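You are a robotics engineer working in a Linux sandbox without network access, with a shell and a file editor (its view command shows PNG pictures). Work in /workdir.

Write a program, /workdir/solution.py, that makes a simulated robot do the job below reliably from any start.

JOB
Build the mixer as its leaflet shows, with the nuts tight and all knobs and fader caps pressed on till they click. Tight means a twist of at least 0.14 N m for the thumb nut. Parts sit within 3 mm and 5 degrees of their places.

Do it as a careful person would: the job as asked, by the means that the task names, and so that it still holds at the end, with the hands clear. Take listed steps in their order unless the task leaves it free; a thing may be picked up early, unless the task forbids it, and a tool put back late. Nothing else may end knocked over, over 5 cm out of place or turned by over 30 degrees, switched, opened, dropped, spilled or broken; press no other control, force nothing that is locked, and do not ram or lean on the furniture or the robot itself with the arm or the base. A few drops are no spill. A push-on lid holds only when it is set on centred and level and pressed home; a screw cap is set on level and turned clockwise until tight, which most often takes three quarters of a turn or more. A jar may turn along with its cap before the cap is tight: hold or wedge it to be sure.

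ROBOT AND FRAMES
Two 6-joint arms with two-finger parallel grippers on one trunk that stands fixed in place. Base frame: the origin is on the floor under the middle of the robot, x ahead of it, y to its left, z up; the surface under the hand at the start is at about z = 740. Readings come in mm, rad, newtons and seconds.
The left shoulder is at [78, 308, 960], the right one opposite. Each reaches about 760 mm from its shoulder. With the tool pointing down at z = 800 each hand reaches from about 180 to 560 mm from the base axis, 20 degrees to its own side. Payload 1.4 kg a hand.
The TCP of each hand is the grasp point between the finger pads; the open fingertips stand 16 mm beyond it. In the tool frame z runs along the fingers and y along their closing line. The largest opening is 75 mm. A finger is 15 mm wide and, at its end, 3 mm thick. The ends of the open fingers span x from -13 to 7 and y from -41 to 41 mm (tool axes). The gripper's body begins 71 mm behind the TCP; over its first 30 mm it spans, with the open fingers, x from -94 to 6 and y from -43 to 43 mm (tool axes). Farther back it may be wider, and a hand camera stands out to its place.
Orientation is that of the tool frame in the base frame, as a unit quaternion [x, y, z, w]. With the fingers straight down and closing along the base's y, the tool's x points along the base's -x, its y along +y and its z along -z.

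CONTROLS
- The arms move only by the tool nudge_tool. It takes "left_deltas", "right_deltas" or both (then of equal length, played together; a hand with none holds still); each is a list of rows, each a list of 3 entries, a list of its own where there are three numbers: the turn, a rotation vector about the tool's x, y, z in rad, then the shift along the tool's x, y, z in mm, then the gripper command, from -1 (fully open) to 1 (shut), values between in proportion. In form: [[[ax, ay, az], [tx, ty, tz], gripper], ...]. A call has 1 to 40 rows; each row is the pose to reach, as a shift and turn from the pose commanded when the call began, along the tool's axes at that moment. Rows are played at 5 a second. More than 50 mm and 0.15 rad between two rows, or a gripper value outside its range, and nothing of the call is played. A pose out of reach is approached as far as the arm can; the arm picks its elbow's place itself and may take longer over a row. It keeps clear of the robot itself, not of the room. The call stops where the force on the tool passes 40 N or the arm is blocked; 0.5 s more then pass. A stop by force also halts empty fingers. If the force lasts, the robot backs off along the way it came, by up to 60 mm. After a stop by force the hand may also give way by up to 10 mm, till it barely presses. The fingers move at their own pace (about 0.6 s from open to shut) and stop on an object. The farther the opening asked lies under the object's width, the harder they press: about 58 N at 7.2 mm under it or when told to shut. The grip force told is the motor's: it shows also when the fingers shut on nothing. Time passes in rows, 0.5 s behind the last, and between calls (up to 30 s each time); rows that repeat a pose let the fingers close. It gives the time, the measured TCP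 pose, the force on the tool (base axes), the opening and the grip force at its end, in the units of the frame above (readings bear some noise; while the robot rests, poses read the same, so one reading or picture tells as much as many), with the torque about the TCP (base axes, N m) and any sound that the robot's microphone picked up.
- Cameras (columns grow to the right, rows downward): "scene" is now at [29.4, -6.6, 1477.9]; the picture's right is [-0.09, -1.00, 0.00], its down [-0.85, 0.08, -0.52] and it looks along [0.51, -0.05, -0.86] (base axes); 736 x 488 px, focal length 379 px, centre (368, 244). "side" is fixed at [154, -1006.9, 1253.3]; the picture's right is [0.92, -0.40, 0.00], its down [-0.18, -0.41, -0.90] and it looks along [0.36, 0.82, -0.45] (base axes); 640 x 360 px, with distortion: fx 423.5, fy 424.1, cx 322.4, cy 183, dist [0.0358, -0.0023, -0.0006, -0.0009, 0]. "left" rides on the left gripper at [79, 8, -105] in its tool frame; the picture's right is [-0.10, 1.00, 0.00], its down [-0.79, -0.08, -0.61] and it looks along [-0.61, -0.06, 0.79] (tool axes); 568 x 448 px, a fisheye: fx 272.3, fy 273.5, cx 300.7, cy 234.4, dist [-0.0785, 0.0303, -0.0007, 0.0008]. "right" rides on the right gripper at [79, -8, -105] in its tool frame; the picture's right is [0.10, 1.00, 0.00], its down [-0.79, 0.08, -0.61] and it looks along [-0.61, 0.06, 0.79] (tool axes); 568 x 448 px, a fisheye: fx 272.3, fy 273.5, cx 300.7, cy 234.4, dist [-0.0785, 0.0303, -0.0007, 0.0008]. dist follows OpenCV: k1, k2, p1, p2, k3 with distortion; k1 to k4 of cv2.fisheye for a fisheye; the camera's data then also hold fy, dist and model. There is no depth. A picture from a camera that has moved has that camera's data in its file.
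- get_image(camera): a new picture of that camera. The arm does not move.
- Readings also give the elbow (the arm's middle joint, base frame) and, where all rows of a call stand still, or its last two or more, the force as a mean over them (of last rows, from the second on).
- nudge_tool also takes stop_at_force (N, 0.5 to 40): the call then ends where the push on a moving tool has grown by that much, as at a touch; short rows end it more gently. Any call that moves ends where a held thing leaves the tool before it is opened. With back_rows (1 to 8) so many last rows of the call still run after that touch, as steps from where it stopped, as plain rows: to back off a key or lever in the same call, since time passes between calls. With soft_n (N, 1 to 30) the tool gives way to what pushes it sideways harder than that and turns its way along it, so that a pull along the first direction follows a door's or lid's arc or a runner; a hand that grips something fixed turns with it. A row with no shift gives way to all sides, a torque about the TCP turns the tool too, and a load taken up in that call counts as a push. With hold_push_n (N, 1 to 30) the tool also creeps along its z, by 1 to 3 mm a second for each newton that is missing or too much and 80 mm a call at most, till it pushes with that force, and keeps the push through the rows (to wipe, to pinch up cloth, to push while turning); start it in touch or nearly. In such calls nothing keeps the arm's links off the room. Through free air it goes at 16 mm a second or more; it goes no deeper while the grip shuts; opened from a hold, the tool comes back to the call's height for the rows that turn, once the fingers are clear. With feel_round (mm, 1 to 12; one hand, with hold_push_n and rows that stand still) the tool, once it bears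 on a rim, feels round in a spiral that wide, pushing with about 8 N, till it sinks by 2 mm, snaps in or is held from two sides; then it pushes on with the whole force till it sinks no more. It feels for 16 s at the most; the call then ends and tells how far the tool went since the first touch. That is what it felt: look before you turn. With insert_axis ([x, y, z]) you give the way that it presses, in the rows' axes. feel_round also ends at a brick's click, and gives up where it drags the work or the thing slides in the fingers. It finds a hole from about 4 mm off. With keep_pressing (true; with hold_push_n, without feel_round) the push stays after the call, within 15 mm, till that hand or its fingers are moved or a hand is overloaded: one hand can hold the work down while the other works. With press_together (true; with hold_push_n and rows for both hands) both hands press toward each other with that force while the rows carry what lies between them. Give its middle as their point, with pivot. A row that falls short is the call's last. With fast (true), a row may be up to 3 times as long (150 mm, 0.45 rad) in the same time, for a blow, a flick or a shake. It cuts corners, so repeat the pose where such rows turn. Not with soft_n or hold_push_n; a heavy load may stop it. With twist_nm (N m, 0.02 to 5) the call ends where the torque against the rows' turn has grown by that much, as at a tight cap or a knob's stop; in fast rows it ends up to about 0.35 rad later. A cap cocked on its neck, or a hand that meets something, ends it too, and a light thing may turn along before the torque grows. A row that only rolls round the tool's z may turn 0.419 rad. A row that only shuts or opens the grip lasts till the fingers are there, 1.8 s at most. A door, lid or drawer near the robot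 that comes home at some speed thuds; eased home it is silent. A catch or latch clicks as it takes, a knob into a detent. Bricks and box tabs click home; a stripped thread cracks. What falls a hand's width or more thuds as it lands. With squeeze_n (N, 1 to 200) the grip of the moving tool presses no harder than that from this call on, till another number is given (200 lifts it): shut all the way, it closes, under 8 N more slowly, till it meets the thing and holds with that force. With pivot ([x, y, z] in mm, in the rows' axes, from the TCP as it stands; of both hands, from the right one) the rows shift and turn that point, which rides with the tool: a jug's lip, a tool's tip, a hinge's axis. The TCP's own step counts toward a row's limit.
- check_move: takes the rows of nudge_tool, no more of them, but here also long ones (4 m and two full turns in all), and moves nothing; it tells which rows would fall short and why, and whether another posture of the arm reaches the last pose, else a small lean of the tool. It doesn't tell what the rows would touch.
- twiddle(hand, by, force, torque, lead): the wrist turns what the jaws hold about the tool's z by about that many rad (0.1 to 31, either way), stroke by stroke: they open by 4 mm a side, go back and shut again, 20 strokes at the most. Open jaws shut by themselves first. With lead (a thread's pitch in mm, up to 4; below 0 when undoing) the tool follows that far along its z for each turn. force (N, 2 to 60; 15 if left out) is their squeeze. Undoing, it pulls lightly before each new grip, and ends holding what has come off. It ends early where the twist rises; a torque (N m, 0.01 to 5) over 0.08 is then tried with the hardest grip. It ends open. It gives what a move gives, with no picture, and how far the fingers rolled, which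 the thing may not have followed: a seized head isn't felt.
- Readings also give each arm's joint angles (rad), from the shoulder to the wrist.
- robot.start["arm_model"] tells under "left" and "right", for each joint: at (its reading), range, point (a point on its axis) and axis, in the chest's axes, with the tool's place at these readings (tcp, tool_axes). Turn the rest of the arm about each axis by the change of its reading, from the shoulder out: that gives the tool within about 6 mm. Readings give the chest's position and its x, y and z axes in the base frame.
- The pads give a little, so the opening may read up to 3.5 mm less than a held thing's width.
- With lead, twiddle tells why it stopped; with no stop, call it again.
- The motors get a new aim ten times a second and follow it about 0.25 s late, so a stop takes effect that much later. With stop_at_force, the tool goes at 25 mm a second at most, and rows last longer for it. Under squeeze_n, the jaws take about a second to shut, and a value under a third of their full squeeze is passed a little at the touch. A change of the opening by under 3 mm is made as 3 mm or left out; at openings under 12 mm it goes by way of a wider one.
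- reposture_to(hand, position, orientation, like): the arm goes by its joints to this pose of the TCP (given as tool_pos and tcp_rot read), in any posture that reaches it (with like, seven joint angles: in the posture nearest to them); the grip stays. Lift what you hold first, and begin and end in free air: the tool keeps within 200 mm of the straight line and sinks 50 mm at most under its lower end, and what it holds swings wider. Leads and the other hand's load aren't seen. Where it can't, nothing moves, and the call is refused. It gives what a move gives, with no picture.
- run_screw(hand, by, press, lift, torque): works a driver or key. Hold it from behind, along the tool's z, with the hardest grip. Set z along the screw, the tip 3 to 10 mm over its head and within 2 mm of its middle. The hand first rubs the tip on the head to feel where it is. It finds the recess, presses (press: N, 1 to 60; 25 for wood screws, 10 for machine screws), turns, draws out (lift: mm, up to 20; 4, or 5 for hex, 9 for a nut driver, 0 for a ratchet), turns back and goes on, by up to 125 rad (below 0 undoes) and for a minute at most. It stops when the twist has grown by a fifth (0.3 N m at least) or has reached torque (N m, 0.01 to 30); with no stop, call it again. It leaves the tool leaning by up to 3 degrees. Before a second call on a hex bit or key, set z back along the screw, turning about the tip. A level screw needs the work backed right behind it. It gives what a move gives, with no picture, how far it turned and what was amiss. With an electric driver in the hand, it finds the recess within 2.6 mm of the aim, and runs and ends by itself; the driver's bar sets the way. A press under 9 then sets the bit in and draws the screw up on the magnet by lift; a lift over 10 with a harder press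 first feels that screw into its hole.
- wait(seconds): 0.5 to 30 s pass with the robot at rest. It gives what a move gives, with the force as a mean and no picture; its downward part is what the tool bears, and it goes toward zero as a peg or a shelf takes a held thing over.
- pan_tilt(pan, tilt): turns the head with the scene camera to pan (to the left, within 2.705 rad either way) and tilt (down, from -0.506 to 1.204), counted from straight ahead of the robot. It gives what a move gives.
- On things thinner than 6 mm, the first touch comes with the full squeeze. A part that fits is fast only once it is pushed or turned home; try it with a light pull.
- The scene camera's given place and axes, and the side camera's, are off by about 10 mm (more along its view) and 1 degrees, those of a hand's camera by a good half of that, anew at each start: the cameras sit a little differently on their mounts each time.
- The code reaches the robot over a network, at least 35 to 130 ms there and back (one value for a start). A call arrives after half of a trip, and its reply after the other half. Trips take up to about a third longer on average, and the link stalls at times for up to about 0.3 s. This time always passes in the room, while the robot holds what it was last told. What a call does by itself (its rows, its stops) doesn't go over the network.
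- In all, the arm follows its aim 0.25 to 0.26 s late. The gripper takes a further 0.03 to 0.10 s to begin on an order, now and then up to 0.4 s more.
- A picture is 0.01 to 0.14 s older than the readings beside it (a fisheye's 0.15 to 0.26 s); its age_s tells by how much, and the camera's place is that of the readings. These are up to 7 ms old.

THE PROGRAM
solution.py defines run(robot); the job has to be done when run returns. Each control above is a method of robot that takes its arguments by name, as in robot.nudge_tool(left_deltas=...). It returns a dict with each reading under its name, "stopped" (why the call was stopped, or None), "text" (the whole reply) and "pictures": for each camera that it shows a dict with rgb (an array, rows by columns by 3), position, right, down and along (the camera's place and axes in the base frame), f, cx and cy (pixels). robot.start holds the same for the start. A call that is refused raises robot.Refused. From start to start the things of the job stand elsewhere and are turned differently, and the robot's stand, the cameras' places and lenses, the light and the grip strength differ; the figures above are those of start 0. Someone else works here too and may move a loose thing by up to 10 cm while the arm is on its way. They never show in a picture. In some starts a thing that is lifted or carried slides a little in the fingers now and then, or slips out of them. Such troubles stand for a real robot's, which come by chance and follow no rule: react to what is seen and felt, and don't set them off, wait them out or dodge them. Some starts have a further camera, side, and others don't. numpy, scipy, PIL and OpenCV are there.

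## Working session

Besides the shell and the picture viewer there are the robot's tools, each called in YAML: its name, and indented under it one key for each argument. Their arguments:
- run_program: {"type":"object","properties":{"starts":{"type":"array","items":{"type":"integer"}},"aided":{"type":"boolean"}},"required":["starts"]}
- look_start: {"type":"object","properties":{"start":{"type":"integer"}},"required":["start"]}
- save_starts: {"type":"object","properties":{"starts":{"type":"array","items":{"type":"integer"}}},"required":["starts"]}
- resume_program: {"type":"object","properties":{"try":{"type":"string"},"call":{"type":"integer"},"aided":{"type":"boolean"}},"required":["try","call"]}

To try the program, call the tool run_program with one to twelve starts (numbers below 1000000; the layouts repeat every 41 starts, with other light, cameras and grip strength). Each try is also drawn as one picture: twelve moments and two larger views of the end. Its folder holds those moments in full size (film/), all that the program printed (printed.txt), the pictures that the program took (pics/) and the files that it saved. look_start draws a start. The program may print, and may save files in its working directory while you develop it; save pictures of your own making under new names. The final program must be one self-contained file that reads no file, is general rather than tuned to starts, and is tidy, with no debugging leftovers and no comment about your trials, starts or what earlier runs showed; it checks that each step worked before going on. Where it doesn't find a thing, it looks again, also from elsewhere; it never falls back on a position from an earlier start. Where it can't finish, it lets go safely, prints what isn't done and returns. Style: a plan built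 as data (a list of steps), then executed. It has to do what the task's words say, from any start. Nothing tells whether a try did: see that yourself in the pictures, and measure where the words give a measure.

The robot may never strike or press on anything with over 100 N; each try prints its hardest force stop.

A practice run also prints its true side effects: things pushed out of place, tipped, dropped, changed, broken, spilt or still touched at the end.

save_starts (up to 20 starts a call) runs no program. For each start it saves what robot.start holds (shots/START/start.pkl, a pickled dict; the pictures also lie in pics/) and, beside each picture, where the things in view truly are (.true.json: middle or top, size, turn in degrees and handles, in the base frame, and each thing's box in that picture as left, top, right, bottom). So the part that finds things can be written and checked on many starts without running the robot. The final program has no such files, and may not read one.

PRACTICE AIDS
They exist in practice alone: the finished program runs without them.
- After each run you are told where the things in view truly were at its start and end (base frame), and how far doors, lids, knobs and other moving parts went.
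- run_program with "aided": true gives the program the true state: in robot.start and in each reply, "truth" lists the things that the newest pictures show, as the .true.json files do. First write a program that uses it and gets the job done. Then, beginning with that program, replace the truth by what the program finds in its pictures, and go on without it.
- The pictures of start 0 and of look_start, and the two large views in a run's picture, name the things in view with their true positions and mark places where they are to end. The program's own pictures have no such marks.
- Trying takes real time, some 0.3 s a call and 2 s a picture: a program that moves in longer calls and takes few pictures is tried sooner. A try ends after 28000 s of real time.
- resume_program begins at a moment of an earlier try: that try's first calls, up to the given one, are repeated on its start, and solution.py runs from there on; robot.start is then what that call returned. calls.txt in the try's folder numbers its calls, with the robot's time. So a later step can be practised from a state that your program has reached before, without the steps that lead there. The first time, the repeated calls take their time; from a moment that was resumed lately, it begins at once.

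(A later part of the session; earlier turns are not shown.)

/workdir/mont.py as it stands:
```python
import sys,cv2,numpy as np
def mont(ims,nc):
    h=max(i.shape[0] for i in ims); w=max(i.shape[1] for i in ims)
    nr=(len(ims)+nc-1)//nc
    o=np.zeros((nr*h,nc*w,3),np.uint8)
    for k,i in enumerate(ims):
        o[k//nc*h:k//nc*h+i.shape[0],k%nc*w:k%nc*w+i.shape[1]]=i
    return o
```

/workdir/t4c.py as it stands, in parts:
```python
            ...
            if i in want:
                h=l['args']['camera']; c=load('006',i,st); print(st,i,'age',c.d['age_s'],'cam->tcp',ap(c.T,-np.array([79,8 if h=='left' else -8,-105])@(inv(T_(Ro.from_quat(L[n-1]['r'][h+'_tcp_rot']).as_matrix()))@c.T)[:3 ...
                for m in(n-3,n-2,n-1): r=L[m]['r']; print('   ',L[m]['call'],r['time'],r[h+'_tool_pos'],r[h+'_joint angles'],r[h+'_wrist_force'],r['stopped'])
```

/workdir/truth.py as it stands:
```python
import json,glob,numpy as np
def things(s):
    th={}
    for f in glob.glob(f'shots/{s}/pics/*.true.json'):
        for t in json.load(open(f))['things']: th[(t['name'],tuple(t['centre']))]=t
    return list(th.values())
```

View /workdir/v/a.png

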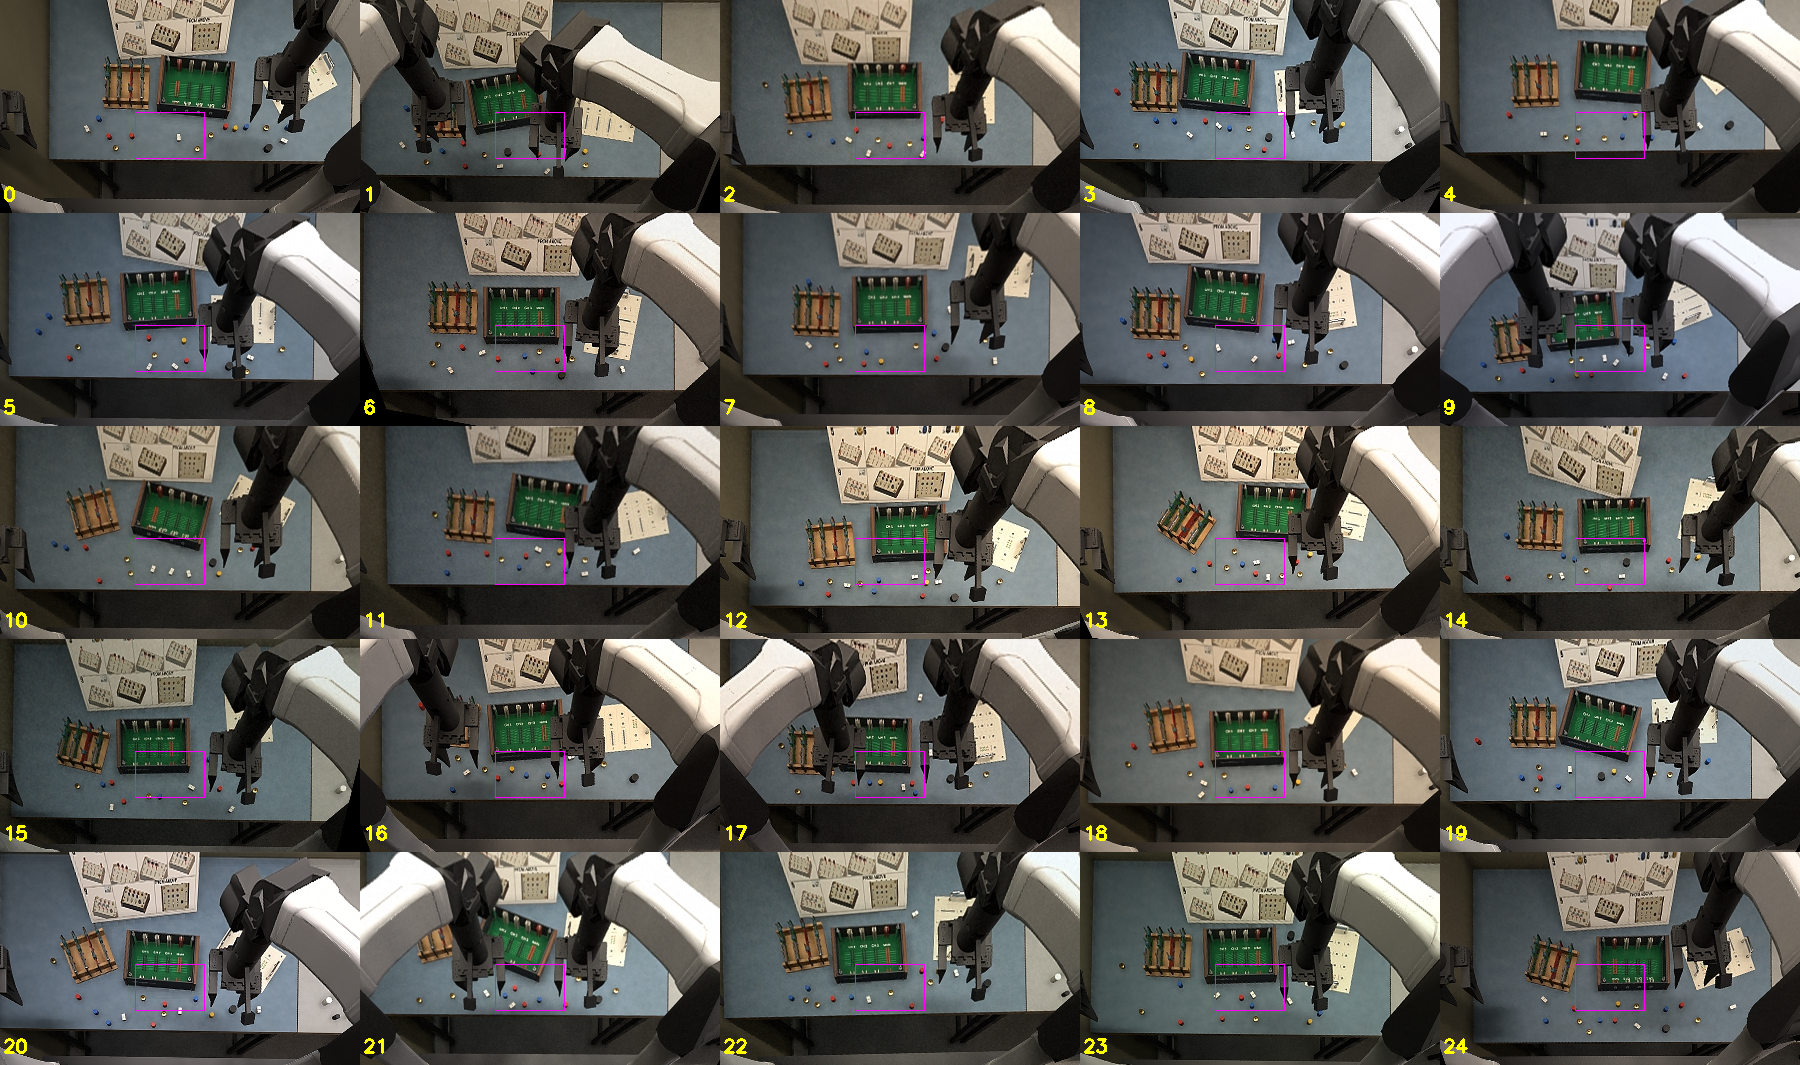

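```bash
mkdir -p /workdir/src; cd /workdir/src; cat > a_geometry.py <<'E'
"""Builds the kit mixer: cards, faceplate, thumb nuts, knobs and fader caps.

Lengths are in mm and angles in rad. Poses are 4 x 4 matrices in the robot's base frame unless a
name says otherwise. The hand cameras fit outline models of the parts to their pictures; the same
fits calibrate the arms, and every grasp and fit is steered and checked by them.
"""
import itertools

import cv2
import numpy as np
from numpy.linalg import inv, norm
from scipy.spatial.transform import Rotation

TABLE = 740.0
UP = np.array([0.0, 0.0, 1.0])
DEG = np.pi / 180


class Trouble(Exception):
    """A step did not work."""


# ---------------------------------------------------------------- geometry

def pose(turn=np.eye(3), place=(0, 0, 0)):
    T = np.eye(4)
    T[:3, :3], T[:3, 3] = turn, place
    return T


def shift(x=0.0, y=0.0, z=0.0):
    return pose(place=(x, y, z))


def rotation(vector):
    return Rotation.from_rotvec(vector).as_matrix()


def rotation_vector(R):
    return Rotation.from_matrix(R[..., :3, :3]).as_rotvec()


def about_z(angle):
    c, s = np.cos(angle), np.sin(angle)
    return np.array([[c, -s, 0], [s, c, 0], [0, 0, 1.0]])


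def on_table(x, y, yaw=0.0):
    return pose(about_z(yaw), (x, y, TABLE))


def yaw_of(T):
    return np.arctan2(T[1, 0] - T[0, 1], T[0, 0] + T[1, 1])


def lean_of(T):
    return np.arccos(np.clip(T[2, 2], -1, 1))


def levelled(T):
    return pose(about_z(yaw_of(T)), T[:3, 3])


def wrap(angle, period=2 * np.pi):
    return (angle + period / 2) % period - period / 2


def apply(T, points):
    return np.asarray(points, float) @ T[:3, :3].T + T[:3, 3]


def twist(x):
    return pose(rotation(x[:3]), x[3:])


def untwist(T):
    return np.r_[rotation_vector(T), T[:3, 3]]


def gap_between(A, B):
    """The turn and shift, along the base's axes, that take pose A to pose B."""
    return np.r_[rotation_vector(B[:3, :3] @ A[:3, :3].T), B[:3, 3] - A[:3, 3]]


def moved(T, gap):
    return pose(rotation(gap[:3]) @ T[:3, :3], T[:3, 3] + gap[3:])


def hand_pose(place, yaw, tilt):
    """Fingers down, leaning by tilt so that they point towards yaw, and closing level across it."""
    return pose(about_z(yaw) @ rotation([0, -tilt, 0]) @ np.diag([-1.0, 1, -1]), place)


# ---------------------------------------------------------------- kinematics

ARM_BASE = np.array([60.0, 300.0, 960.0])
SHOULDER_AHEAD, UPPER_ARM, FOREARM, FOREARM_BEND, WRIST_LINK = 20.0, 264.0, 252.25, 0.2402, 74.0
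TCP_FROM_WRIST = np.array([44.0, 0.0, 166.3])
JOINT_LOW = np.array([-2.4, -1.4, 0.75, -1.44, 0.2, -1.93])
JOINT_HIGH = np.array([2.4, 1.9, 2.8, 1.44, 2.94, 1.93])


def forward(q, side):
    """The tool pose at joint angles q and its Jacobian (turn, shift). side: 1 left, -1 right."""
    across = np.array([-np.sin(q[0]), np.cos(q[0]), 0])
    out = np.cross(across, UP)
    pitches = np.cumsum(q[1:4]) - [0, FOREARM_BEND, 0]
    links = np.outer(np.sin(pitches), out) + np.outer(np.cos(pitches), UP)
    base = ARM_BASE * [1, side, 1]
    points = np.cumsum([base, SHOULDER_AHEAD * out, *(links * [[UPPER_ARM], [FOREARM], [WRIST_LINK]]), 0 * UP], 0)
    hinge = np.cross(across, links[2])
    z = np.cos(q[4]) * across + np.sin(q[4]) * links[2]
    x = np.cos(q[5]) * hinge + np.sin(q[5]) * np.cross(z, hinge)
    R = np.c_[x, np.cross(z, x), z]
    tcp = points[-1] + R @ TCP_FROM_WRIST
    axes = np.array([UP, across, across, across, hinge, z])
    return pose(R, tcp), np.vstack([axes.T, np.cross(axes, tcp - points).T])


def backward(T, side):
    """Joint angles for one tool pose or many; out of reach the elbow's angle falls below its bend."""
    x, z = T[..., :3, 0], T[..., :3, 2]
    wrist = T[..., :3, 3] - T[..., :3, :3] @ TCP_FROM_WRIST - ARM_BASE * [1, side, 1]
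    swing = np.arctan2(wrist[..., 1], wrist[..., 0])
    c, s = np.cos(swing), np.sin(swing)
    pitch = np.arctan2(z[..., 0] * c + z[..., 1] * s, z[..., 2]) % (2 * np.pi)
    hinge = np.stack([np.cos(pitch) * c, np.cos(pitch) * s, -np.sin(pitch)], -1)
    roll = np.arctan2((x * np.cross(z, hinge)).sum(-1), (x * hinge).sum(-1))
    out = norm(wrist[..., :2], axis=-1) - SHOULDER_AHEAD - WRIST_LINK * np.sin(pitch)
    up = wrist[..., 2] - WRIST_LINK * np.cos(pitch)
    cosine = (out ** 2 + up ** 2 - UPPER_ARM ** 2 - FOREARM ** 2) / (2 * UPPER_ARM * FOREARM)
    bend = np.arccos(np.clip(cosine, -1, 1))
    shoulder = np.arctan2(out, up) - np.arctan2(FOREARM * np.sin(bend), UPPER_ARM + FOREARM * np.cos(bend))
    elbow = bend + FOREARM_BEND
    return np.stack([swing, shoulder, elbow - np.maximum(cosine - 1, 0), pitch - shoulder - elbow,
                     np.arccos(np.clip(z[..., 1] * c - z[..., 0] * s, -1, 1)), roll], -1)


def ease(T, side):
    """How far (rad) the joints stay inside their comfortable ranges at a tool pose; below 0 outside."""
    q = backward(np.asarray(T), side)
    return np.minimum(q - JOINT_LOW, JOINT_HIGH - q).min(-1)


E
cat > b_vision.py <<'E'
# ---------------------------------------------------------------- pictures and outline fitting

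ANY = (-1, -1, -1)
OPPONENT = np.array([[0.4, 0.55, 0.25], [0.95, -1.05, 0.1], [0.45, 0.45, -0.9]])
BODY_ROW = 325  # the gripper's body fills a hand camera's picture from this row on


class Picture:
    """A camera's picture with its lens model. Points are in the camera's own frame."""

    def __init__(self, data):
        self.rgb = np.asarray(data["rgb"])
        axes = Rotation.from_matrix(np.array([data["right"], data["down"], data["along"]]).T)
        self.pose = pose(axes.as_matrix(), data["position"])
        self.focal = np.array([data["f"], data.get("fy", data["f"])])
        self.centre = np.array([data["cx"], data["cy"]])
        self.fisheye = data["dist"] if data.get("model") == "fisheye" else None
        self.slopes = {}

    def stretch(self, angle):
        return np.polyval([*self.fisheye[::-1], 1], angle ** 2)

    def project(self, points):
        if self.fisheye is None:
            return points[..., :2] / points[..., 2:] * self.focal + self.centre
        radius = norm(points[..., :2], axis=-1) + 1e-9
        angle = np.minimum(np.arctan2(radius, points[..., 2]), 1.6)
        return points[..., :2] * (angle * self.stretch(angle) / radius)[..., None] * self.focal + self.centre

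    def rays(self, pixels):
        flat = (np.asarray(pixels, float) - self.centre) / self.focal
        radius = norm(flat, axis=-1) + 1e-9
        angle = np.arctan(radius)
        if self.fisheye is not None:
            for _ in range(8):
                angle = radius / self.stretch(angle)
        return np.concatenate([flat * (np.sin(angle) / radius)[..., None], np.cos(angle)[..., None]], -1)

    def shows(self, pixels, rim=5):
        rows, columns = self.rgb.shape[:2]
        if self.fisheye is None:
            return ((pixels > rim) & (pixels < [columns - 1 - rim, rows - 1 - rim])).all(-1)
        inside = ((pixels > rim) & (pixels < [columns - 1 - rim, BODY_ROW])).all(-1)
        return inside & (norm((pixels - self.centre) / self.focal, axis=-1) < 0.98)

    def colours(self, pixels):
        pixels = pixels.astype(np.float32)
        return cv2.remap(self.rgb, pixels[..., 0], pixels[..., 1], cv2.INTER_LINEAR).astype(float)

    def gradients(self, blur):
        if blur not in self.slopes:
            smooth = cv2.GaussianBlur(self.rgb.astype(np.float32), (0, 0), blur)
            level = cv2.GaussianBlur(smooth.mean(2), (0, 0), 3)[..., None]
            gain = (130 / (level + 30)) ** 0.7 * blur / 8
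            smooth = smooth @ OPPONENT.T.astype(np.float32)
            self.slopes[blur] = [cv2.Sobel(smooth, cv2.CV_32F, *way) * gain for way in ((1, 0), (0, 1))]
        return self.slopes[blur]


class Solid:
    """A convex body between two matching polygons; a flat one is a mark on a surface."""

    def __init__(self, lower, upper, top, side=None, tracked=True, flat=False):
        V = self.corners = np.vstack([lower, upper]).astype(float)
        n = len(lower)
        i, j = np.arange(n), (np.arange(n) + 1) % n
        self.middle = V.mean(0)
        self.radius = norm(V - self.middle, axis=1).max()
        normals = np.vstack([np.cross(V[j + n] - V[i], V[i + n] - V[j]), np.cross(V[1] - V[0], V[2] - V[1]),
                             np.cross(V[n + 1] - V[n], V[n + 2] - V[n + 1])])
        faces = np.vstack([(V[i] + V[j] + V[i + n] + V[j + n]) / 4, V[:n].mean(0), V[n:].mean(0)])
        outward = np.sign(((faces - self.middle) * normals).sum(1))
        self.normals = normals * (outward / norm(normals, axis=1))[:, None]
        self.offsets = (self.normals * faces).sum(1)
        edges = np.vstack([np.c_[i + n, j + n, i, 0 * i + n + 1], np.c_[i, j, i, 0 * i + n], np.c_[j, j + n, i, j]])
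        self.edges = edges[:n] if flat else edges  # two corners and two faces each
        self.sharp = (self.normals[self.edges[:, 2]] * self.normals[self.edges[:, 3]]).sum(1) < 0.6
        side = np.multiply(top, 0.62) if side is None else side
        self.colours = np.where((self.normals[:, 2] > 0.6)[:, None] | flat, top, side).astype(float)
        self.tracked = tracked


def box(xs, ys, zs, *colours, **options):
    ring = [(xs[0], ys[0]), (xs[1], ys[0]), (xs[1], ys[1]), (xs[0], ys[1])]
    return Solid(*([(x, y, z) for x, y in ring] for z in zs), *colours, **options)


def around(middle, half):
    return middle - half, middle + half


def cylinder(x, y, radius, zs, *colours, sides=16, **options):
    angles = np.arange(sides) * 2 * np.pi / sides
    ring = np.c_[np.cos(angles), np.sin(angles)] * 2 / (1 + np.cos(np.pi / sides))
    rings = (np.c_[ring * r + (x, y), np.full(sides, z)] for r, z in zip(np.broadcast_to(radius, 2), zs))
    return Solid(*rings, *colours, **options)


def cast(scene, rays):
    """Colour, index and distance of the solid that each ray meets. scene: (solids, pose) pairs."""
    colour, index, depth = np.full((len(rays), 3), -1.0), np.full(len(rays), -1), np.full(len(rays), np.inf)
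    count = itertools.count()
    for solids, T in scene:
        eye, ways = -T[:3, 3] @ T[:3, :3], rays @ T[:3, :3]
        for solid, k in zip(solids, count):
            sight = solid.middle - eye
            tangent = sight @ sight - solid.radius ** 2
            near = np.nonzero(ways @ sight > (np.sqrt(tangent) if tangent > 0 else -np.inf))[0]
            if len(near):
                slope = ways[near] @ solid.normals.T
                reach = (solid.offsets - solid.normals @ eye) / np.where(abs(slope) < 1e-9, 1e-9, slope)
                entries = np.where(slope <= -1e-9, reach, -np.inf)
                entry, leave = entries.max(1), np.where(slope > -1e-9, reach, np.inf).min(1)
                hit = (0 < entry) & (entry < leave) & (entry < depth[near])
                near = near[hit]
                colour[near], index[near], depth[near] = solid.colours[entries.argmax(1)[hit]], k, entry[hit]
    return colour, index, depth


class Outline:
    """The visible edge points of a model, with their normals and colour steps in a picture."""

    def __init__(self, picture, solids, T, others=(), spacing=4.0):
        self.picture = picture
        eye = -T[:3, 3] @ T[:3, :3]
        ends, owner = [], []
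        for k, solid in enumerate(solids):
            if solid.tracked:
                a, b = (solid.normals @ eye > solid.offsets)[solid.edges[:, 2:]].T
                ends.append(solid.corners[solid.edges[(a != b) | (a & b & solid.sharp), :2]])
                owner += [k] * len(ends[-1])
        ends = np.vstack(ends)
        lengths = norm(np.diff(picture.project(apply(T, ends)), axis=1)[:, 0], axis=1)
        counts = np.minimum(lengths / spacing + np.arange(len(ends)) * 0.618 % 1, 60).astype(int)
        edge = np.repeat(np.arange(len(ends)), counts)
        part = (np.arange(len(edge)) - (np.cumsum(counts) - counts)[edge] + 0.5) / counts[edge]
        along = (ends[:, 1] - ends[:, 0])[edge]
        self.points, self.owner = ends[edge, 0] + part[:, None] * along, np.array(owner, int)[edge]
        self.pixels = picture.project(apply(T, self.points))
        along = picture.project(apply(T, self.points + along * 1e-3)) - self.pixels
        self.normals = along[:, ::-1] * [-1, 1] / (norm(along, axis=1)[:, None] + 1e-12)
        self.steps = np.zeros_like(self.points)
        self.keep(picture.shows(self.pixels))
        beside = np.vstack([self.pixels + 0.6 * self.normals, self.pixels - 0.6 * self.normals])
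        colour, index, depth = (np.array(np.split(a, 2)) for a in cast([(solids, T), *others], picture.rays(beside)))
        own = index == self.owner
        in_front = np.where(own, np.inf, depth).min(0) > norm(apply(T, self.points), axis=1) - 6
        unknown = colour[..., 0] < 0
        steps = (colour[0] - colour[1]) @ OPPONENT.T
        sizes = norm(steps, axis=1)
        self.steps = np.where(unknown.any(0)[:, None], 0, steps / (sizes[:, None] + 1e-9))
        self.keep(own.any(0) & in_front & (unknown.any(0) | (sizes > 22)) & ~(unknown.all(0) & own.all(0)))

    def __len__(self):
        return len(self.points)

    def keep(self, which):
        for name in ("points", "owner", "pixels", "normals", "steps"):
            setattr(self, name, getattr(self, name)[which])

    def response(self, offsets, blur):
        """How strongly the picture shows each point's edge at the given pixel offsets from it."""
        at = (self.pixels[:, None] + offsets).astype(np.float32)
        gx, gy = (cv2.remap(g, at[..., 0], at[..., 1], cv2.INTER_CUBIC if blur < 1 else cv2.INTER_LINEAR)
                  for g in self.picture.gradients(blur))
        nx, ny = self.normals.T[..., None, None].astype(np.float32)
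        across, along = gx * nx + gy * ny, gy * nx - gx * ny
        size = norm(across, axis=-1)
        expected = (across * self.steps[:, None].astype(np.float32)).sum(-1)
        match = np.where(self.steps.any(1)[:, None], expected, 0.7 * size)
        return match * np.clip(match / (np.hypot(size, 1.5 * norm(along, axis=-1)) + 1e-3), 0, 1)

    def nearest_edges(self, reach):
        """For each point the offset of the best edge along its normal, and a weight for it."""
        way = np.arange(-reach - 0.5, reach + 0.51, 0.5)
        offsets, aside = way[:, None] * self.normals[:, None], 0.8 * self.normals[:, None, ::-1] * [1, -1]
        r = sum(self.response(offsets + s * aside, 0.8 if reach < 6 else 1.2) for s in (-1, 1)) / 2
        mid = r[:, 1:-1]
        peaks = (mid >= r[:, :-2]) & (mid > r[:, 2:]) & (mid > 2.2)
        merit = peaks * mid / (mid + 6) * np.exp(-0.7 * (way[1:-1] / reach) ** 2)
        best = merit.argmax(1)
        a, b, c = (r[np.arange(len(r)), best + k] for k in range(3))
        between = 0.25 * np.clip((a - c) / np.minimum(a - 2 * b + c, -1e-6), -1, 1)
        return way[best + 1] + between, (merit.max(1) > 0) * b / (b + 6)

    def jacobian(self, T, normals):
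        """Pixel shifts along the normals for a small turn and shift of the model in its own frame."""
        points = apply(T, self.points)
        pixels = self.picture.project(points)
        slopes = np.stack([((self.picture.project(points + 0.01 * axis) - pixels) * normals).sum(1) * 100
                           for axis in T[:3, :3].T], 1)
        return np.c_[np.cross(self.points, slopes), slopes]


class Fit:
    """A model drawn onto a picture's edges, from `start`, and held near `guess` by `spread`."""

    def __init__(self, picture, solids, guess, spread, others=(), start=None, reaches=(10, 6, 4, 2.5, 2), spacing=4.0):
        self.pose, self.quality, self.merit = guess if start is None else start, 0.0, 0.0
        prior = np.diag(np.asarray(spread, float) ** -2)
        for reach in reaches:
            outline = Outline(picture, solids, self.pose, others, spacing)
            if len(outline) < 8:
                return
            offsets, strength = outline.nearest_edges(reach)
            A, away, x = outline.jacobian(self.pose, outline.normals), untwist(inv(guess) @ self.pose), np.zeros(6)
            for limit in np.geomspace(reach * 1.3, max(reach * 0.4, 1.3), 6):
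                weights = strength * np.clip(1 - ((offsets - A @ x) / limit) ** 2, 0, 1) ** 2 / (reach * 0.35) ** 2
                self.information = A.T @ (A * weights[:, None]) + prior
                x = np.linalg.solve(self.information, A.T @ (weights * offsets) - prior @ away)
            self.pose = self.pose @ twist(x)
        self.outline, self.found = outline, (strength > 0) & (abs(offsets - A @ x) < 1)
        self.quality = self.found.mean()
        self.merit = self.quality * len(outline) ** 0.3


def likely_poses(picture, solids, T, others, slide, roll, zoom, count):
    """Poses near T whose outlines match best when slid (px), rolled and zoomed in the picture."""
    outline = Outline(picture, solids, T, others, 5.0)
    if len(outline) < 8:
        return []
    outline.keep(np.random.default_rng(0).permutation(len(outline))[:300])
    n, step, middle = len(outline), 2.5, outline.pixels.mean(0)
    spokes = outline.pixels - middle
    size = norm(spokes, axis=1).max()
    half, pad = int(slide / step) + 1, int(size * np.hypot(roll, zoom) / step) + 2
    line = np.arange(-half - pad, half + pad + 1) * step
    r = outline.response(np.stack(np.meshgrid(line, line), -1).reshape(-1, 2), 1.6).reshape(n, len(line), -1)
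    windows = np.lib.stride_tricks.sliding_window_view(r / (r + 6), (2 * half + 1,) * 2, axis=(1, 2))
    trials = []
    for angle, scale in itertools.product(*(np.arange(-int(v * size / 4), int(v * size / 4) + 1) * 4 / size
                                            for v in (roll, zoom))):
        warped = (1 + scale) * spokes @ about_z(angle)[:2, :2]
        column, row = (np.round((warped - spokes) / step).astype(int) + pad).T
        scores = windows[np.arange(n), row, column].sum(0)
        best = np.array(np.unravel_index(scores.argmax(), scores.shape))
        trials.append((scores.max(), middle + warped + step * (best[::-1] - half)))
    chosen, poses = [], []
    for _, pixels in sorted(trials, key=lambda trial: -trial[0]):
        if len(chosen) < count and all(norm(pixels - other, axis=1).mean() > 5 for other in chosen):
            chosen.append(pixels)
            X, damping = T, np.diag(np.array([0.01, 0.01, 0.05, 30, 30, 30]) ** -2)
            for _ in range(3):
                A = np.vstack([outline.jacobian(X, axis) for axis in np.eye(2)])
                miss = (pixels - picture.project(apply(X, outline.points))).T.ravel()
                X = X @ twist(np.linalg.solve(A.T @ A / n + damping, A.T @ miss / n))
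            poses.append(X)
    return poses


def locate(picture, solids, guess, spread, others=(), slide=40, roll=6 * DEG, zoom=0.08, count=3):
    """The best fit of a model whose pose in the camera's frame is roughly known."""
    starts = [guess] + likely_poses(picture, solids, guess, others, slide, roll, zoom, count)
    return max((Fit(picture, solids, guess, spread, others, start) for start in starts), key=lambda fit: fit.merit)


E
cat > c_models.py <<'E'
# ---------------------------------------------------------------- the kit and the fingers
# The mixer's frame has x towards the MAIN side, y towards the GAIN row and z up from its foot.

COLUMNS = (-69, -23, 23, 69)  # CH1, CH2, CH3, MAIN
GAIN_ROW, TONE_ROW, MAIN_ROW, FADER_ROW = 52, 14, -36, -38
STUDS = [(x, y) for x in (-111, 111) for y in (-76, 76)]
RACK_SLOTS = (-66, -22, 22, 66)
CARD_FOOT, PLATE_FOOT, PLATE_TOP, STUD_TOP, SHAFT_TOP, LEVER_TOP = 6.0, 47.0, 48.5, 58.0, 66.0, 61.0
HANDLE_X, HANDLE_Z = 111.0, 31.0
SIGNS = (-1, 1)
GROUND = [box((-900, 900), (-900, 900), (-20, 0), (112, 130, 145), tracked=False)]


def card_model(main, x=0.0, z=0.0):
    board = ((200, 75, 65), (125, 38, 25)) if main else ((70, 125, 75), (40, 58, 25))
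    solids = [box(around(x, 1.26), (-72, 72), (z, z + 35.7), *board)]
    solids += [box(around(x, 2.4), (s * 72, s * 80), (z, z + 37.7), (62, 60, 60), (38, 35, 35)) for s in SIGNS]
    for y in (GAIN_ROW, MAIN_ROW if main else TONE_ROW):
        solids += [box(around(x, 5.85), around(y, 6.9), (z + 26.6, z + 39.5), (55, 90, 95), (40, 58, 52)),
                   cylinder(x, y, 2.5, (z + 39.5, z + 60), (170, 165, 160), (125, 115, 105), sides=10)]
    if not main:
        solids += [box(around(x, 4.7), around(FADER_ROW, 31.9), (z + 28.6, z + 39.7), ANY),
                   box(around(x, 1.2), around(FADER_ROW, 4), (z + 39.7, z + 55), ANY)]
    return solids


def rack_model():
    solids = [box((-88.2, 88.2), (-83.1, 83.1), (0, CARD_FOOT), (155, 115, 75))]
    for a, b in zip((-89.5, *RACK_SLOTS), (*RACK_SLOTS, 89.5)):
        solids += [box((a + 1.6, b - 1.6), around(s * 64, 4.9), (CARD_FOOT, 26), (190, 140, 90), (110, 70, 35))
                   for s in SIGNS]
    return solids


def case_model():
    wall, red = ((80, 80, 82), (48, 48, 50)), (175, 50, 40)
    solids = [box((-122, 122), (-86, 86), (0, 6), (35, 105, 55))]
    for s in SIGNS:
        solids += [box((-126.7, 126.7), (s * 85.9, s * 89.5), (0, 47), *wall),
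                   box((s * 122, s * 126.7), (-86, 86), (0, 47), *wall),
                   box((s * 126.7, s * 137.1), (-90.7, 90.7), (0, 46.2), (125, 85, 60))]
        for x in COLUMNS:
            main = x == COLUMNS[-1]
            solids.append(box(around(x + s * 4.7, 1.75), (-29.6, 29.6), (6, 10.8), red if main else (40, 40, 40)))
            solids += [box(around(x + s * 6.2, 1.6), around(end * 78.9, 7.2), (6, 40.3), red if main else (200, 195, 175))
                       for end in SIGNS]
    for x, y in STUDS:
        solids += [cylinder(x, y, 5.5, (6, 47), (170, 170, 170), ANY, sides=6, tracked=False),
                   cylinder(x, y, 1.9, (47, STUD_TOP), ANY, sides=8)]
    return solids


def plate_model(z=0.0, hole=(85, 100, 110)):
    cream, face = (225, 215, 190), (z + 1.5, z + 1.52)
    solids = [box((-125, 125), (-90, 90), (z, face[0]), cream, cream)]
    for x in COLUMNS:
        main = x == COLUMNS[-1]
        solids += [cylinder(x, y, 4.35, face, hole, flat=True) for y in (GAIN_ROW, MAIN_ROW if main else TONE_ROW)]
        if not main:
            solids.append(box(around(x, 2.7), around(FADER_ROW, 28), face, hole, flat=True))
    solids += [cylinder(x, y, 3.4, face, hole, flat=True) for x, y in STUDS]
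    for k, lamp in enumerate([(170, 60, 50), (200, 160, 60)] + [(75, 130, 70)] * 4):
        solids += [box(around(x, 3.1), around(23.1 - 5.83 * k, 1.6), face, lamp, flat=True) for x in (64, 74)]
    for x in (-HANDLE_X, HANDLE_X):
        solids += [cylinder(x, y, 5, (face[0], z + 30), ANY, sides=6, tracked=False) for y in (-32, 32)]
        solids.append(box(around(x, 4), (-36, 36), around(z + HANDLE_Z, 4), ANY, tracked=False))
    return solids


# A finger's sections from tip to root, in the tool's frame: z, x from, x to, y from, y to.
FINGER = ((16, -4.7, 7.2, 0, 2.6), (-8.9, -24.8, 6.5, 0.3, 7.4), (-48, -65.8, 7.2, 4.2, 22.9), (-70, -80, 7, 4, 24))


def finger_model(opening):
    solids = []
    for s in SIGNS:
        rings = [[(x, s * (opening / 2 + y), z) for x, y in ((x0, y0), (x1, y0), (x1, y1), (0.3 * x0 + 0.7 * x1, y1))]
                 for z, x0, x1, y0, y1 in FINGER]
        solids += [Solid(rings[k + 1], rings[k], (30, 30, 32), (30, 30, 32), tracked=k < 2) for k in range(3)]
    return solids


E
cd ..; cat > mk.sh <<'E'
cat /workdir/src/[a-z]_*.py > /workdir/mixer.py
E
sh mk.sh; cat > dv.py <<'E'
import json,glob,pickle,cv2,numpy as np
import mixer as M
from mixer import *
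from mont import mont
from truth import things
np.set_printoptions(precision=2,suppress=True,linewidth=170)
def rdir(run): return sorted(glob.glob(f'/workdir/runs/{run}*'))[0]
def load(run,i):
    f=glob.glob(f'{rdir(run)}/pics/{int(i):03d}_*.png')[0]; d=json.load(open(f[:-3]+'json')); d['rgb']=cv2.imread(f)[...,::-1].copy(); c=Picture(d); c.name=f.split('_')[-1][:-4]; return c
def save(im,f='v/a.png'): cv2.imwrite('/workdir/'+f,np.ascontiguousarray(im[...,::-1]))
def shot(s): return pickle.load(open(f'/workdir/shots/{s}/start.pkl','rb'))
def draw(pic,fits,k=2,gamma=.75,crop=None):
    im=cv2.resize((255*(pic.rgb/255.)**gamma).astype(np.uint8),None,fx=k,fy=k,interpolation=cv2.INTER_CUBIC); P=[]
    for f in fits:
        o=getattr(f,'outline',f)
        if not hasattr(o,'pixels'): continue
        good=getattr(f,'found',np.ones(len(o),bool)); P.append(o.pixels)
        for p,g in zip(o.pixels,good): cv2.circle(im,tuple(np.round((p+.5)*k-.5).astype(int)),1 if k>2.4 else 0,(0,255,255) if g else (255,0,255),-1)
    if crop is not None and P:
        uv=np.vstack(P); a=np.maximum((uv.min(0)-crop)*k,0).astype(int); b=((uv.max(0)+crop)*k).astype(int); im=im[a[1]:b[1],a[0]:b[0]]
    return np.ascontiguousarray(im[::-1,::-1] if pic.fisheye is not None else im)
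E
cat > t9.py <<'E'
from dv import *
MOUNT={'left':pose(rotation([-0.4968,-0.5474,1.6012]),(79.2,7.8,-105)),'right':pose(rotation([-0.533,-0.4838,1.4151]),(79.2,-7.8,-105))}
SKY=([box((-5e3,5e3),(-5e3,5e3),(900,910),(120,125,130),(120,125,130),tracked=False)],np.eye(4))
LO=[.2,.2,.2,50,50,50]
mods={'rack':rack_model()+[b for x in RACK_SLOTS for b in card_model(x==22,x,6)]+GROUND,'case':case_model()+GROUND,'plate':plate_model()+GROUND}
out={}
for run,s in(('006_start12',12),('006_start24',24),('007',24),('008',24)):
    st=shot(s); th={t['name']:t for t in things(s)}
    W={'rack':on_table(*th['main card']['centre'][:2],th['main card']['yaw']*DEG)@shift(-22),'case':on_table(*th['mixer case']['centre'][:2],th['mixer case']['yaw']*DEG),'plate':on_table(*th['faceplate']['centre'][:2],th['faceplate']['yaw']*DEG)}
    for h,side in(('left',1),('right',-1)):
        f=locate(Picture(st['pictures'][h]),finger_model(74.9),inv(MOUNT[h]),[.008]*3+[5]*3,[SKY],30,0,.1); Tm=f.pose
        Tr=pose(Rotation.from_quat(st[h+'_tcp_rot']).as_matrix(),st[h+'_tool_pos']); q=backward(Tr,side); assert abs(forward(q,side)[0]-Tr).max()<1e-6
        if run=='006_start12': print(q,st[h+'_joint angles'],f.quality)
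        if run>'007x' or run=='007': continue
        D=[]
        for fn in sorted(glob.glob(f'{rdir(run)}/pics/*_{h}.png'))[1:]:
            c=load(run,fn.split('/')[-1][:3]); Tr=c.pose@inv(MOUNT[h])
            n=min(W,key=lambda n:norm(W[n][:2,3]-Tr[:2,3])); f=locate(c,mods[n],Tm@inv(Tr)@W[n],LO,[(finger_model(74.9),Tm)],60,count=4)
            D.append((n,Tr,inv(Tm)@f.pose,f.quality,f.information))
        out[s,h]=(W,D); print(s,h,[(d[0][0],round(d[3],2)) for d in D])
pickle.dump(out,open('cal.pkl','wb'))
E
time python t9.py
```

```text
[0.37 0.1  1.77 1.27 1.56 0.37] [-0.37, 0.101, 0.0, 1.772, 1.271, 1.58, -0.37] 0.944
12 left [('r', np.float64(0.81)), ('r', np.float64(0.85)), ('r', np.float64(0.8)), ('r', np.float64(0.8)), ('r', np.float64(0.8)), ('r', np.float64(0.82)), ('r', np.float64(0.78)), ('r', np.float64(0.77)), ('r', np.float64(0.79)), ('r', np.float64(0.82)), ('r', np.float64(0.86)), ('r', np.float64(0.79)), ('r', np.float64(0.78)), ('r', np.float64(0.79)), ('c', np.float64(0.8)), ('c', np.float64(0.88)), ('c', np.float64(0.78)), ('c', np.float64(0.84)), ('c', np.float64(0.77)), ('c', np.float64(0.77)), ('c', np.float64(0.77)), ('c', np.float64(0.83)), ('c', np.float64(0.8)), ('c', np.float64(0.8)), ('c', np.float64(0.82)), ('c', np.float64(0.86)), ('c', np.float64(0.79)), ('c', np.float64(0.84))]
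[0.44 0.09 1.66 1.39 1.57 0.44] [0.436, 0.094, 0.0, 1.665, 1.388, 1.569, 0.435] 0.9421487603305785
12 right [('c', np.float64(0.76)), ('c', np.float64(0.83)), ('c', np.float64(0.89)), ('c', np.float64(0.82)), ('c', np.float64(0.84)), ('c', np.float64(0.87)), ('c', np.float64(0.8)), ('c', np.float64(0.88)), ('p', np.float64(1.0)), ('p', np.float64(1.0)), ('p', np.float64(1.0)), ('p', np.float64(1.0)), ('p', np.float64(1.0)), ('p', np.float64(1.0)), ('p', np.float64(1.0)), ('p', np.float64(1.0)), ('p', np.float64(0.99)), ('p', np.float64(0.99)), ('p', np.float64(1.0)), ('p', np.float64(0.99)), ('p', np.float64(1.0)), ('p', np.float64(1.0))]
24 left [('r', np.float64(0.77)), ('r', np.float64(0.82)), ('r', np.float64(0.77)), ('r', np.float64(0.79)), ('r', np.float64(0.8)), ('r', np.float64(0.85)), ('r', np.float64(0.84)), ('r', np.float64(0.8)), ('r', np.float64(0.75)), ('r', np.float64(0.75)), ('r', np.float64(0.82)), ('r', np.float64(0.79)), ('r', np.float64(0.78)), ('r', np.float64(0.82)), ('c', np.float64(0.8)), ('c', np.float64(0.84)), ('c', np.float64(0.77)), ('c', np.float64(0.84)), ('c', np.float64(0.74)), ('c', np.float64(0.79)), ('c', np.float64(0.8)), ('c', np.float64(0.76)), ('c', np.float64(0.8)), ('c', np.float64(0.85)), ('c', np.float64(0.82)), ('c', np.float64(0.81)), ('c', np.float64(0.89)), ('c', np.float64(0.85))]
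24 right [('c', np.float64(0.82)), ('c', np.float64(0.85)), ('c', np.float64(0.84)), ('c', np.float64(0.8)), ('c', np.float64(0.86)), ('c', np.float64(0.86)), ('c', np.float64(0.85)), ('c', np.float64(0.85)), ('p', np.float64(1.0)), ('p', np.float64(0.42)), ('p', np.float64(1.0)), ('p', np.float64(1.0)), ('p', np.float64(0.4)), ('p', np.float64(1.0)), ('p', np.float64(1.0)), ('p', np.float64(1.0)), ('p', np.float64(1.0)), ('p', np.float64(1.0)), ('p', np.float64(0.99)), ('p', np.float64(0.97)), ('p', np.float64(0.98)), ('p', np.float64(1.0))]
real	0m48.419s
user	0m47.672s
sys	0m1.930s
```

```bash
cd /workdir; cat > t10.py <<'E'
from dv import *
from scipy.optimize import least_squares
out=pickle.load(open('cal.pkl','rb'))
def loads(q,side):
    T,J=forward(q,side); t=np.cumsum(q[1:4])-[0,FOREARM_BEND,0]
    com=T[:3,3]-T[:3,:3]@[35,0,100]; Jc=J[3:]+np.cross(J[:3].T,com-T[:3,3]).T
    tau=-Jc[2]/100; tau[1]+=(1.0*264*np.sin(t[0])+1.2*(264*np.sin(t[0]))+.7*252*np.sin(t[1]))/100; tau[2]+=.7*252*np.sin(t[1])/100
    return tau
for (s,h),(W,D) in out.items():
    side=1 if h=='left' else -1; D=[d for d in D if d[3]>.7]; qs=[backward(d[1],side) for d in D]; taus=[loads(q,side) for q in qs]
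    for name,sd in(('off',[.04]*6+[0]*20),('+sag',[.04]*6+[0,.004,.004,.02,.02,.02]+[0]*14),('+mount',[.04]*6+[0,.004,.004,.02,.02,.02]+[.008]*3+[1.5]*3+[0]*8),('+base',[.04]*6+[0,.004,.004,.02,.02,.02]+[.008]*3+[1.5]*3+[.01]*2+[3]*3+[0]*3)):
        sd=np.array(sd); names=sorted({d[0] for d in D})
        def res(x,raw=False):
            p=x[:26]*sd; r=[]
            for d,q,tau in zip(D,qs,taus):
                o=x[26+3*names.index(d[0]):][:3]; Wd=W[d[0]]@pose(about_z(o[2]*.007),(o[0]*.5,o[1]*.5,0))
                B=shift(60,300*side,900); T=B@twist(np.r_[p[18:20],0,p[20:23]])@inv(B)@forward(q+p[:6]+p[6:12]*tau,side)[0]@twist(p[12:18])
                r.append(gap_between(T,Wd@inv(d[2]))*[57.3,57.3,57.3,1,1,1])
            r=np.array(r)
            return r if raw else np.r_[(r/[.2,.2,.2,1,1,.7]).ravel(),x]
        f=least_squares(res,np.zeros(26+3*len(names))); r=res(f.x,True); p=f.x[:26]*sd
        print(s,h,name,'rms',np.sqrt((r**2).mean(0)),'max',abs(r).max(0), *(['\n    off',p[:6]*57.3,'sag',p[6:12]*57.3,'mount',p[12:15]*57.3,p[15:18],'base',p[18:20]*57.3,p[20:23]] if name=='+base' else []))
E
time python t10.py
```

```text
12 left off rms [0.24 0.24 0.12 2.66 1.6  1.74] max [0.41 0.63 0.22 4.77 4.5  3.24]
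12 left +sag rms [0.23 0.28 0.14 2.21 1.61 1.27] max [0.47 0.58 0.27 4.03 4.41 2.21]
12 left +mount rms [0.21 0.23 0.16 1.86 1.75 1.26] max [0.43 0.49 0.31 3.62 4.42 2.  ]
12 left +base rms [0.12 0.16 0.12 0.95 1.27 0.88] max [0.26 0.36 0.26 3.27 4.76 2.25] 
    off [ 0.42  2.99 -2.47  4.7   0.46  1.31] sag [-0.   -0.05  0.25  0.07  0.49  0.01] mount [ 0.19 -0.04  0.05] [-0.4   0.08 -0.44] base [ 0.01 -1.12] [13.38  0.23  2.09]
12 right off rms [0.92 1.51 0.17 9.08 4.93 9.46] max [ 4.17  5.83  0.36 29.68 13.53 35.7 ]
12 right +sag rms [0.97 1.52 0.15 8.71 4.61 9.17] max [ 4.19  5.79  0.38 28.49 12.62 33.59]
12 right +mount rms [0.97 1.51 0.14 8.55 4.59 9.25] max [ 4.27  5.88  0.37 28.11 11.87 33.87]
12 right +base rms [0.77 1.35 0.18 7.85 4.5  8.07] max [ 3.28  5.44  0.41 26.72 16.69 29.37] 
    off [ 0.14  2.58 -5.17 -6.47 -1.05  2.54] sag [ 0.   -0.21  1.84 -2.13  0.35  0.05] mount [-0.12  0.47 -0.13] [1.05 3.17 3.12] base [-1.25 -1.54] [-21.3   -6.66   7.  ]
24 left off rms [0.35 0.49 0.16 2.52 1.49 3.73] max [ 1.04  2.33  0.34  9.    4.68 13.37]
24 left +sag rms [0.33 0.54 0.17 2.41 1.45 3.4 ] max [ 1.09  2.48  0.35  9.81  4.91 13.85]
24 left +mount rms [0.32 0.51 0.18 2.32 1.61 3.4 ] max [ 1.11  2.44  0.41  9.96  5.29 13.93]
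24 left +base rms [0.27 0.48 0.16 2.18 1.29 2.92] max [ 1.32  2.3   0.38 10.02  4.91 13.65] 
    off [ 0.68  1.29  1.31  2.43  1.19 -2.69] sag [-0.    0.06 -0.41  0.13  0.92 -0.  ] mount [ 0.09 -0.05 -0.11] [-0.31  0.09 -0.88] base [ 0.37 -1.46] [8.48 3.19 0.66]
24 right off rms [ 1.2   2.81  0.31  9.6   5.85 12.93] max [ 5.05  7.37  0.67 26.99 13.99 32.64]
24 right +sag rms [ 0.99  2.24  0.3   9.51  4.7  11.11] max [ 4.03  5.63  0.71 26.13 13.75 24.63]
24 right +mount rms [ 1.11  2.15  0.29  9.12  4.5  11.05] max [ 4.3   5.13  0.78 23.79 12.51 24.55]
24 right +base rms [0.95 2.05 0.32 9.67 3.55 9.87] max [ 3.02  5.04  0.68 25.79 10.15 22.39] 
    off [ -0.08 -11.08 -14.51  14.15   0.21  -2.93] sag [0.   1.34 0.98 1.5  4.09 0.39] mount [ 0.41 -1.04 -0.04] [ 1.8  -1.06  6.8 ] base [-1.32 -1.37] [ 17.5    5.07 -28.68]
real	0m23.643s
user	0m23.783s
sys	0m0.020s
```

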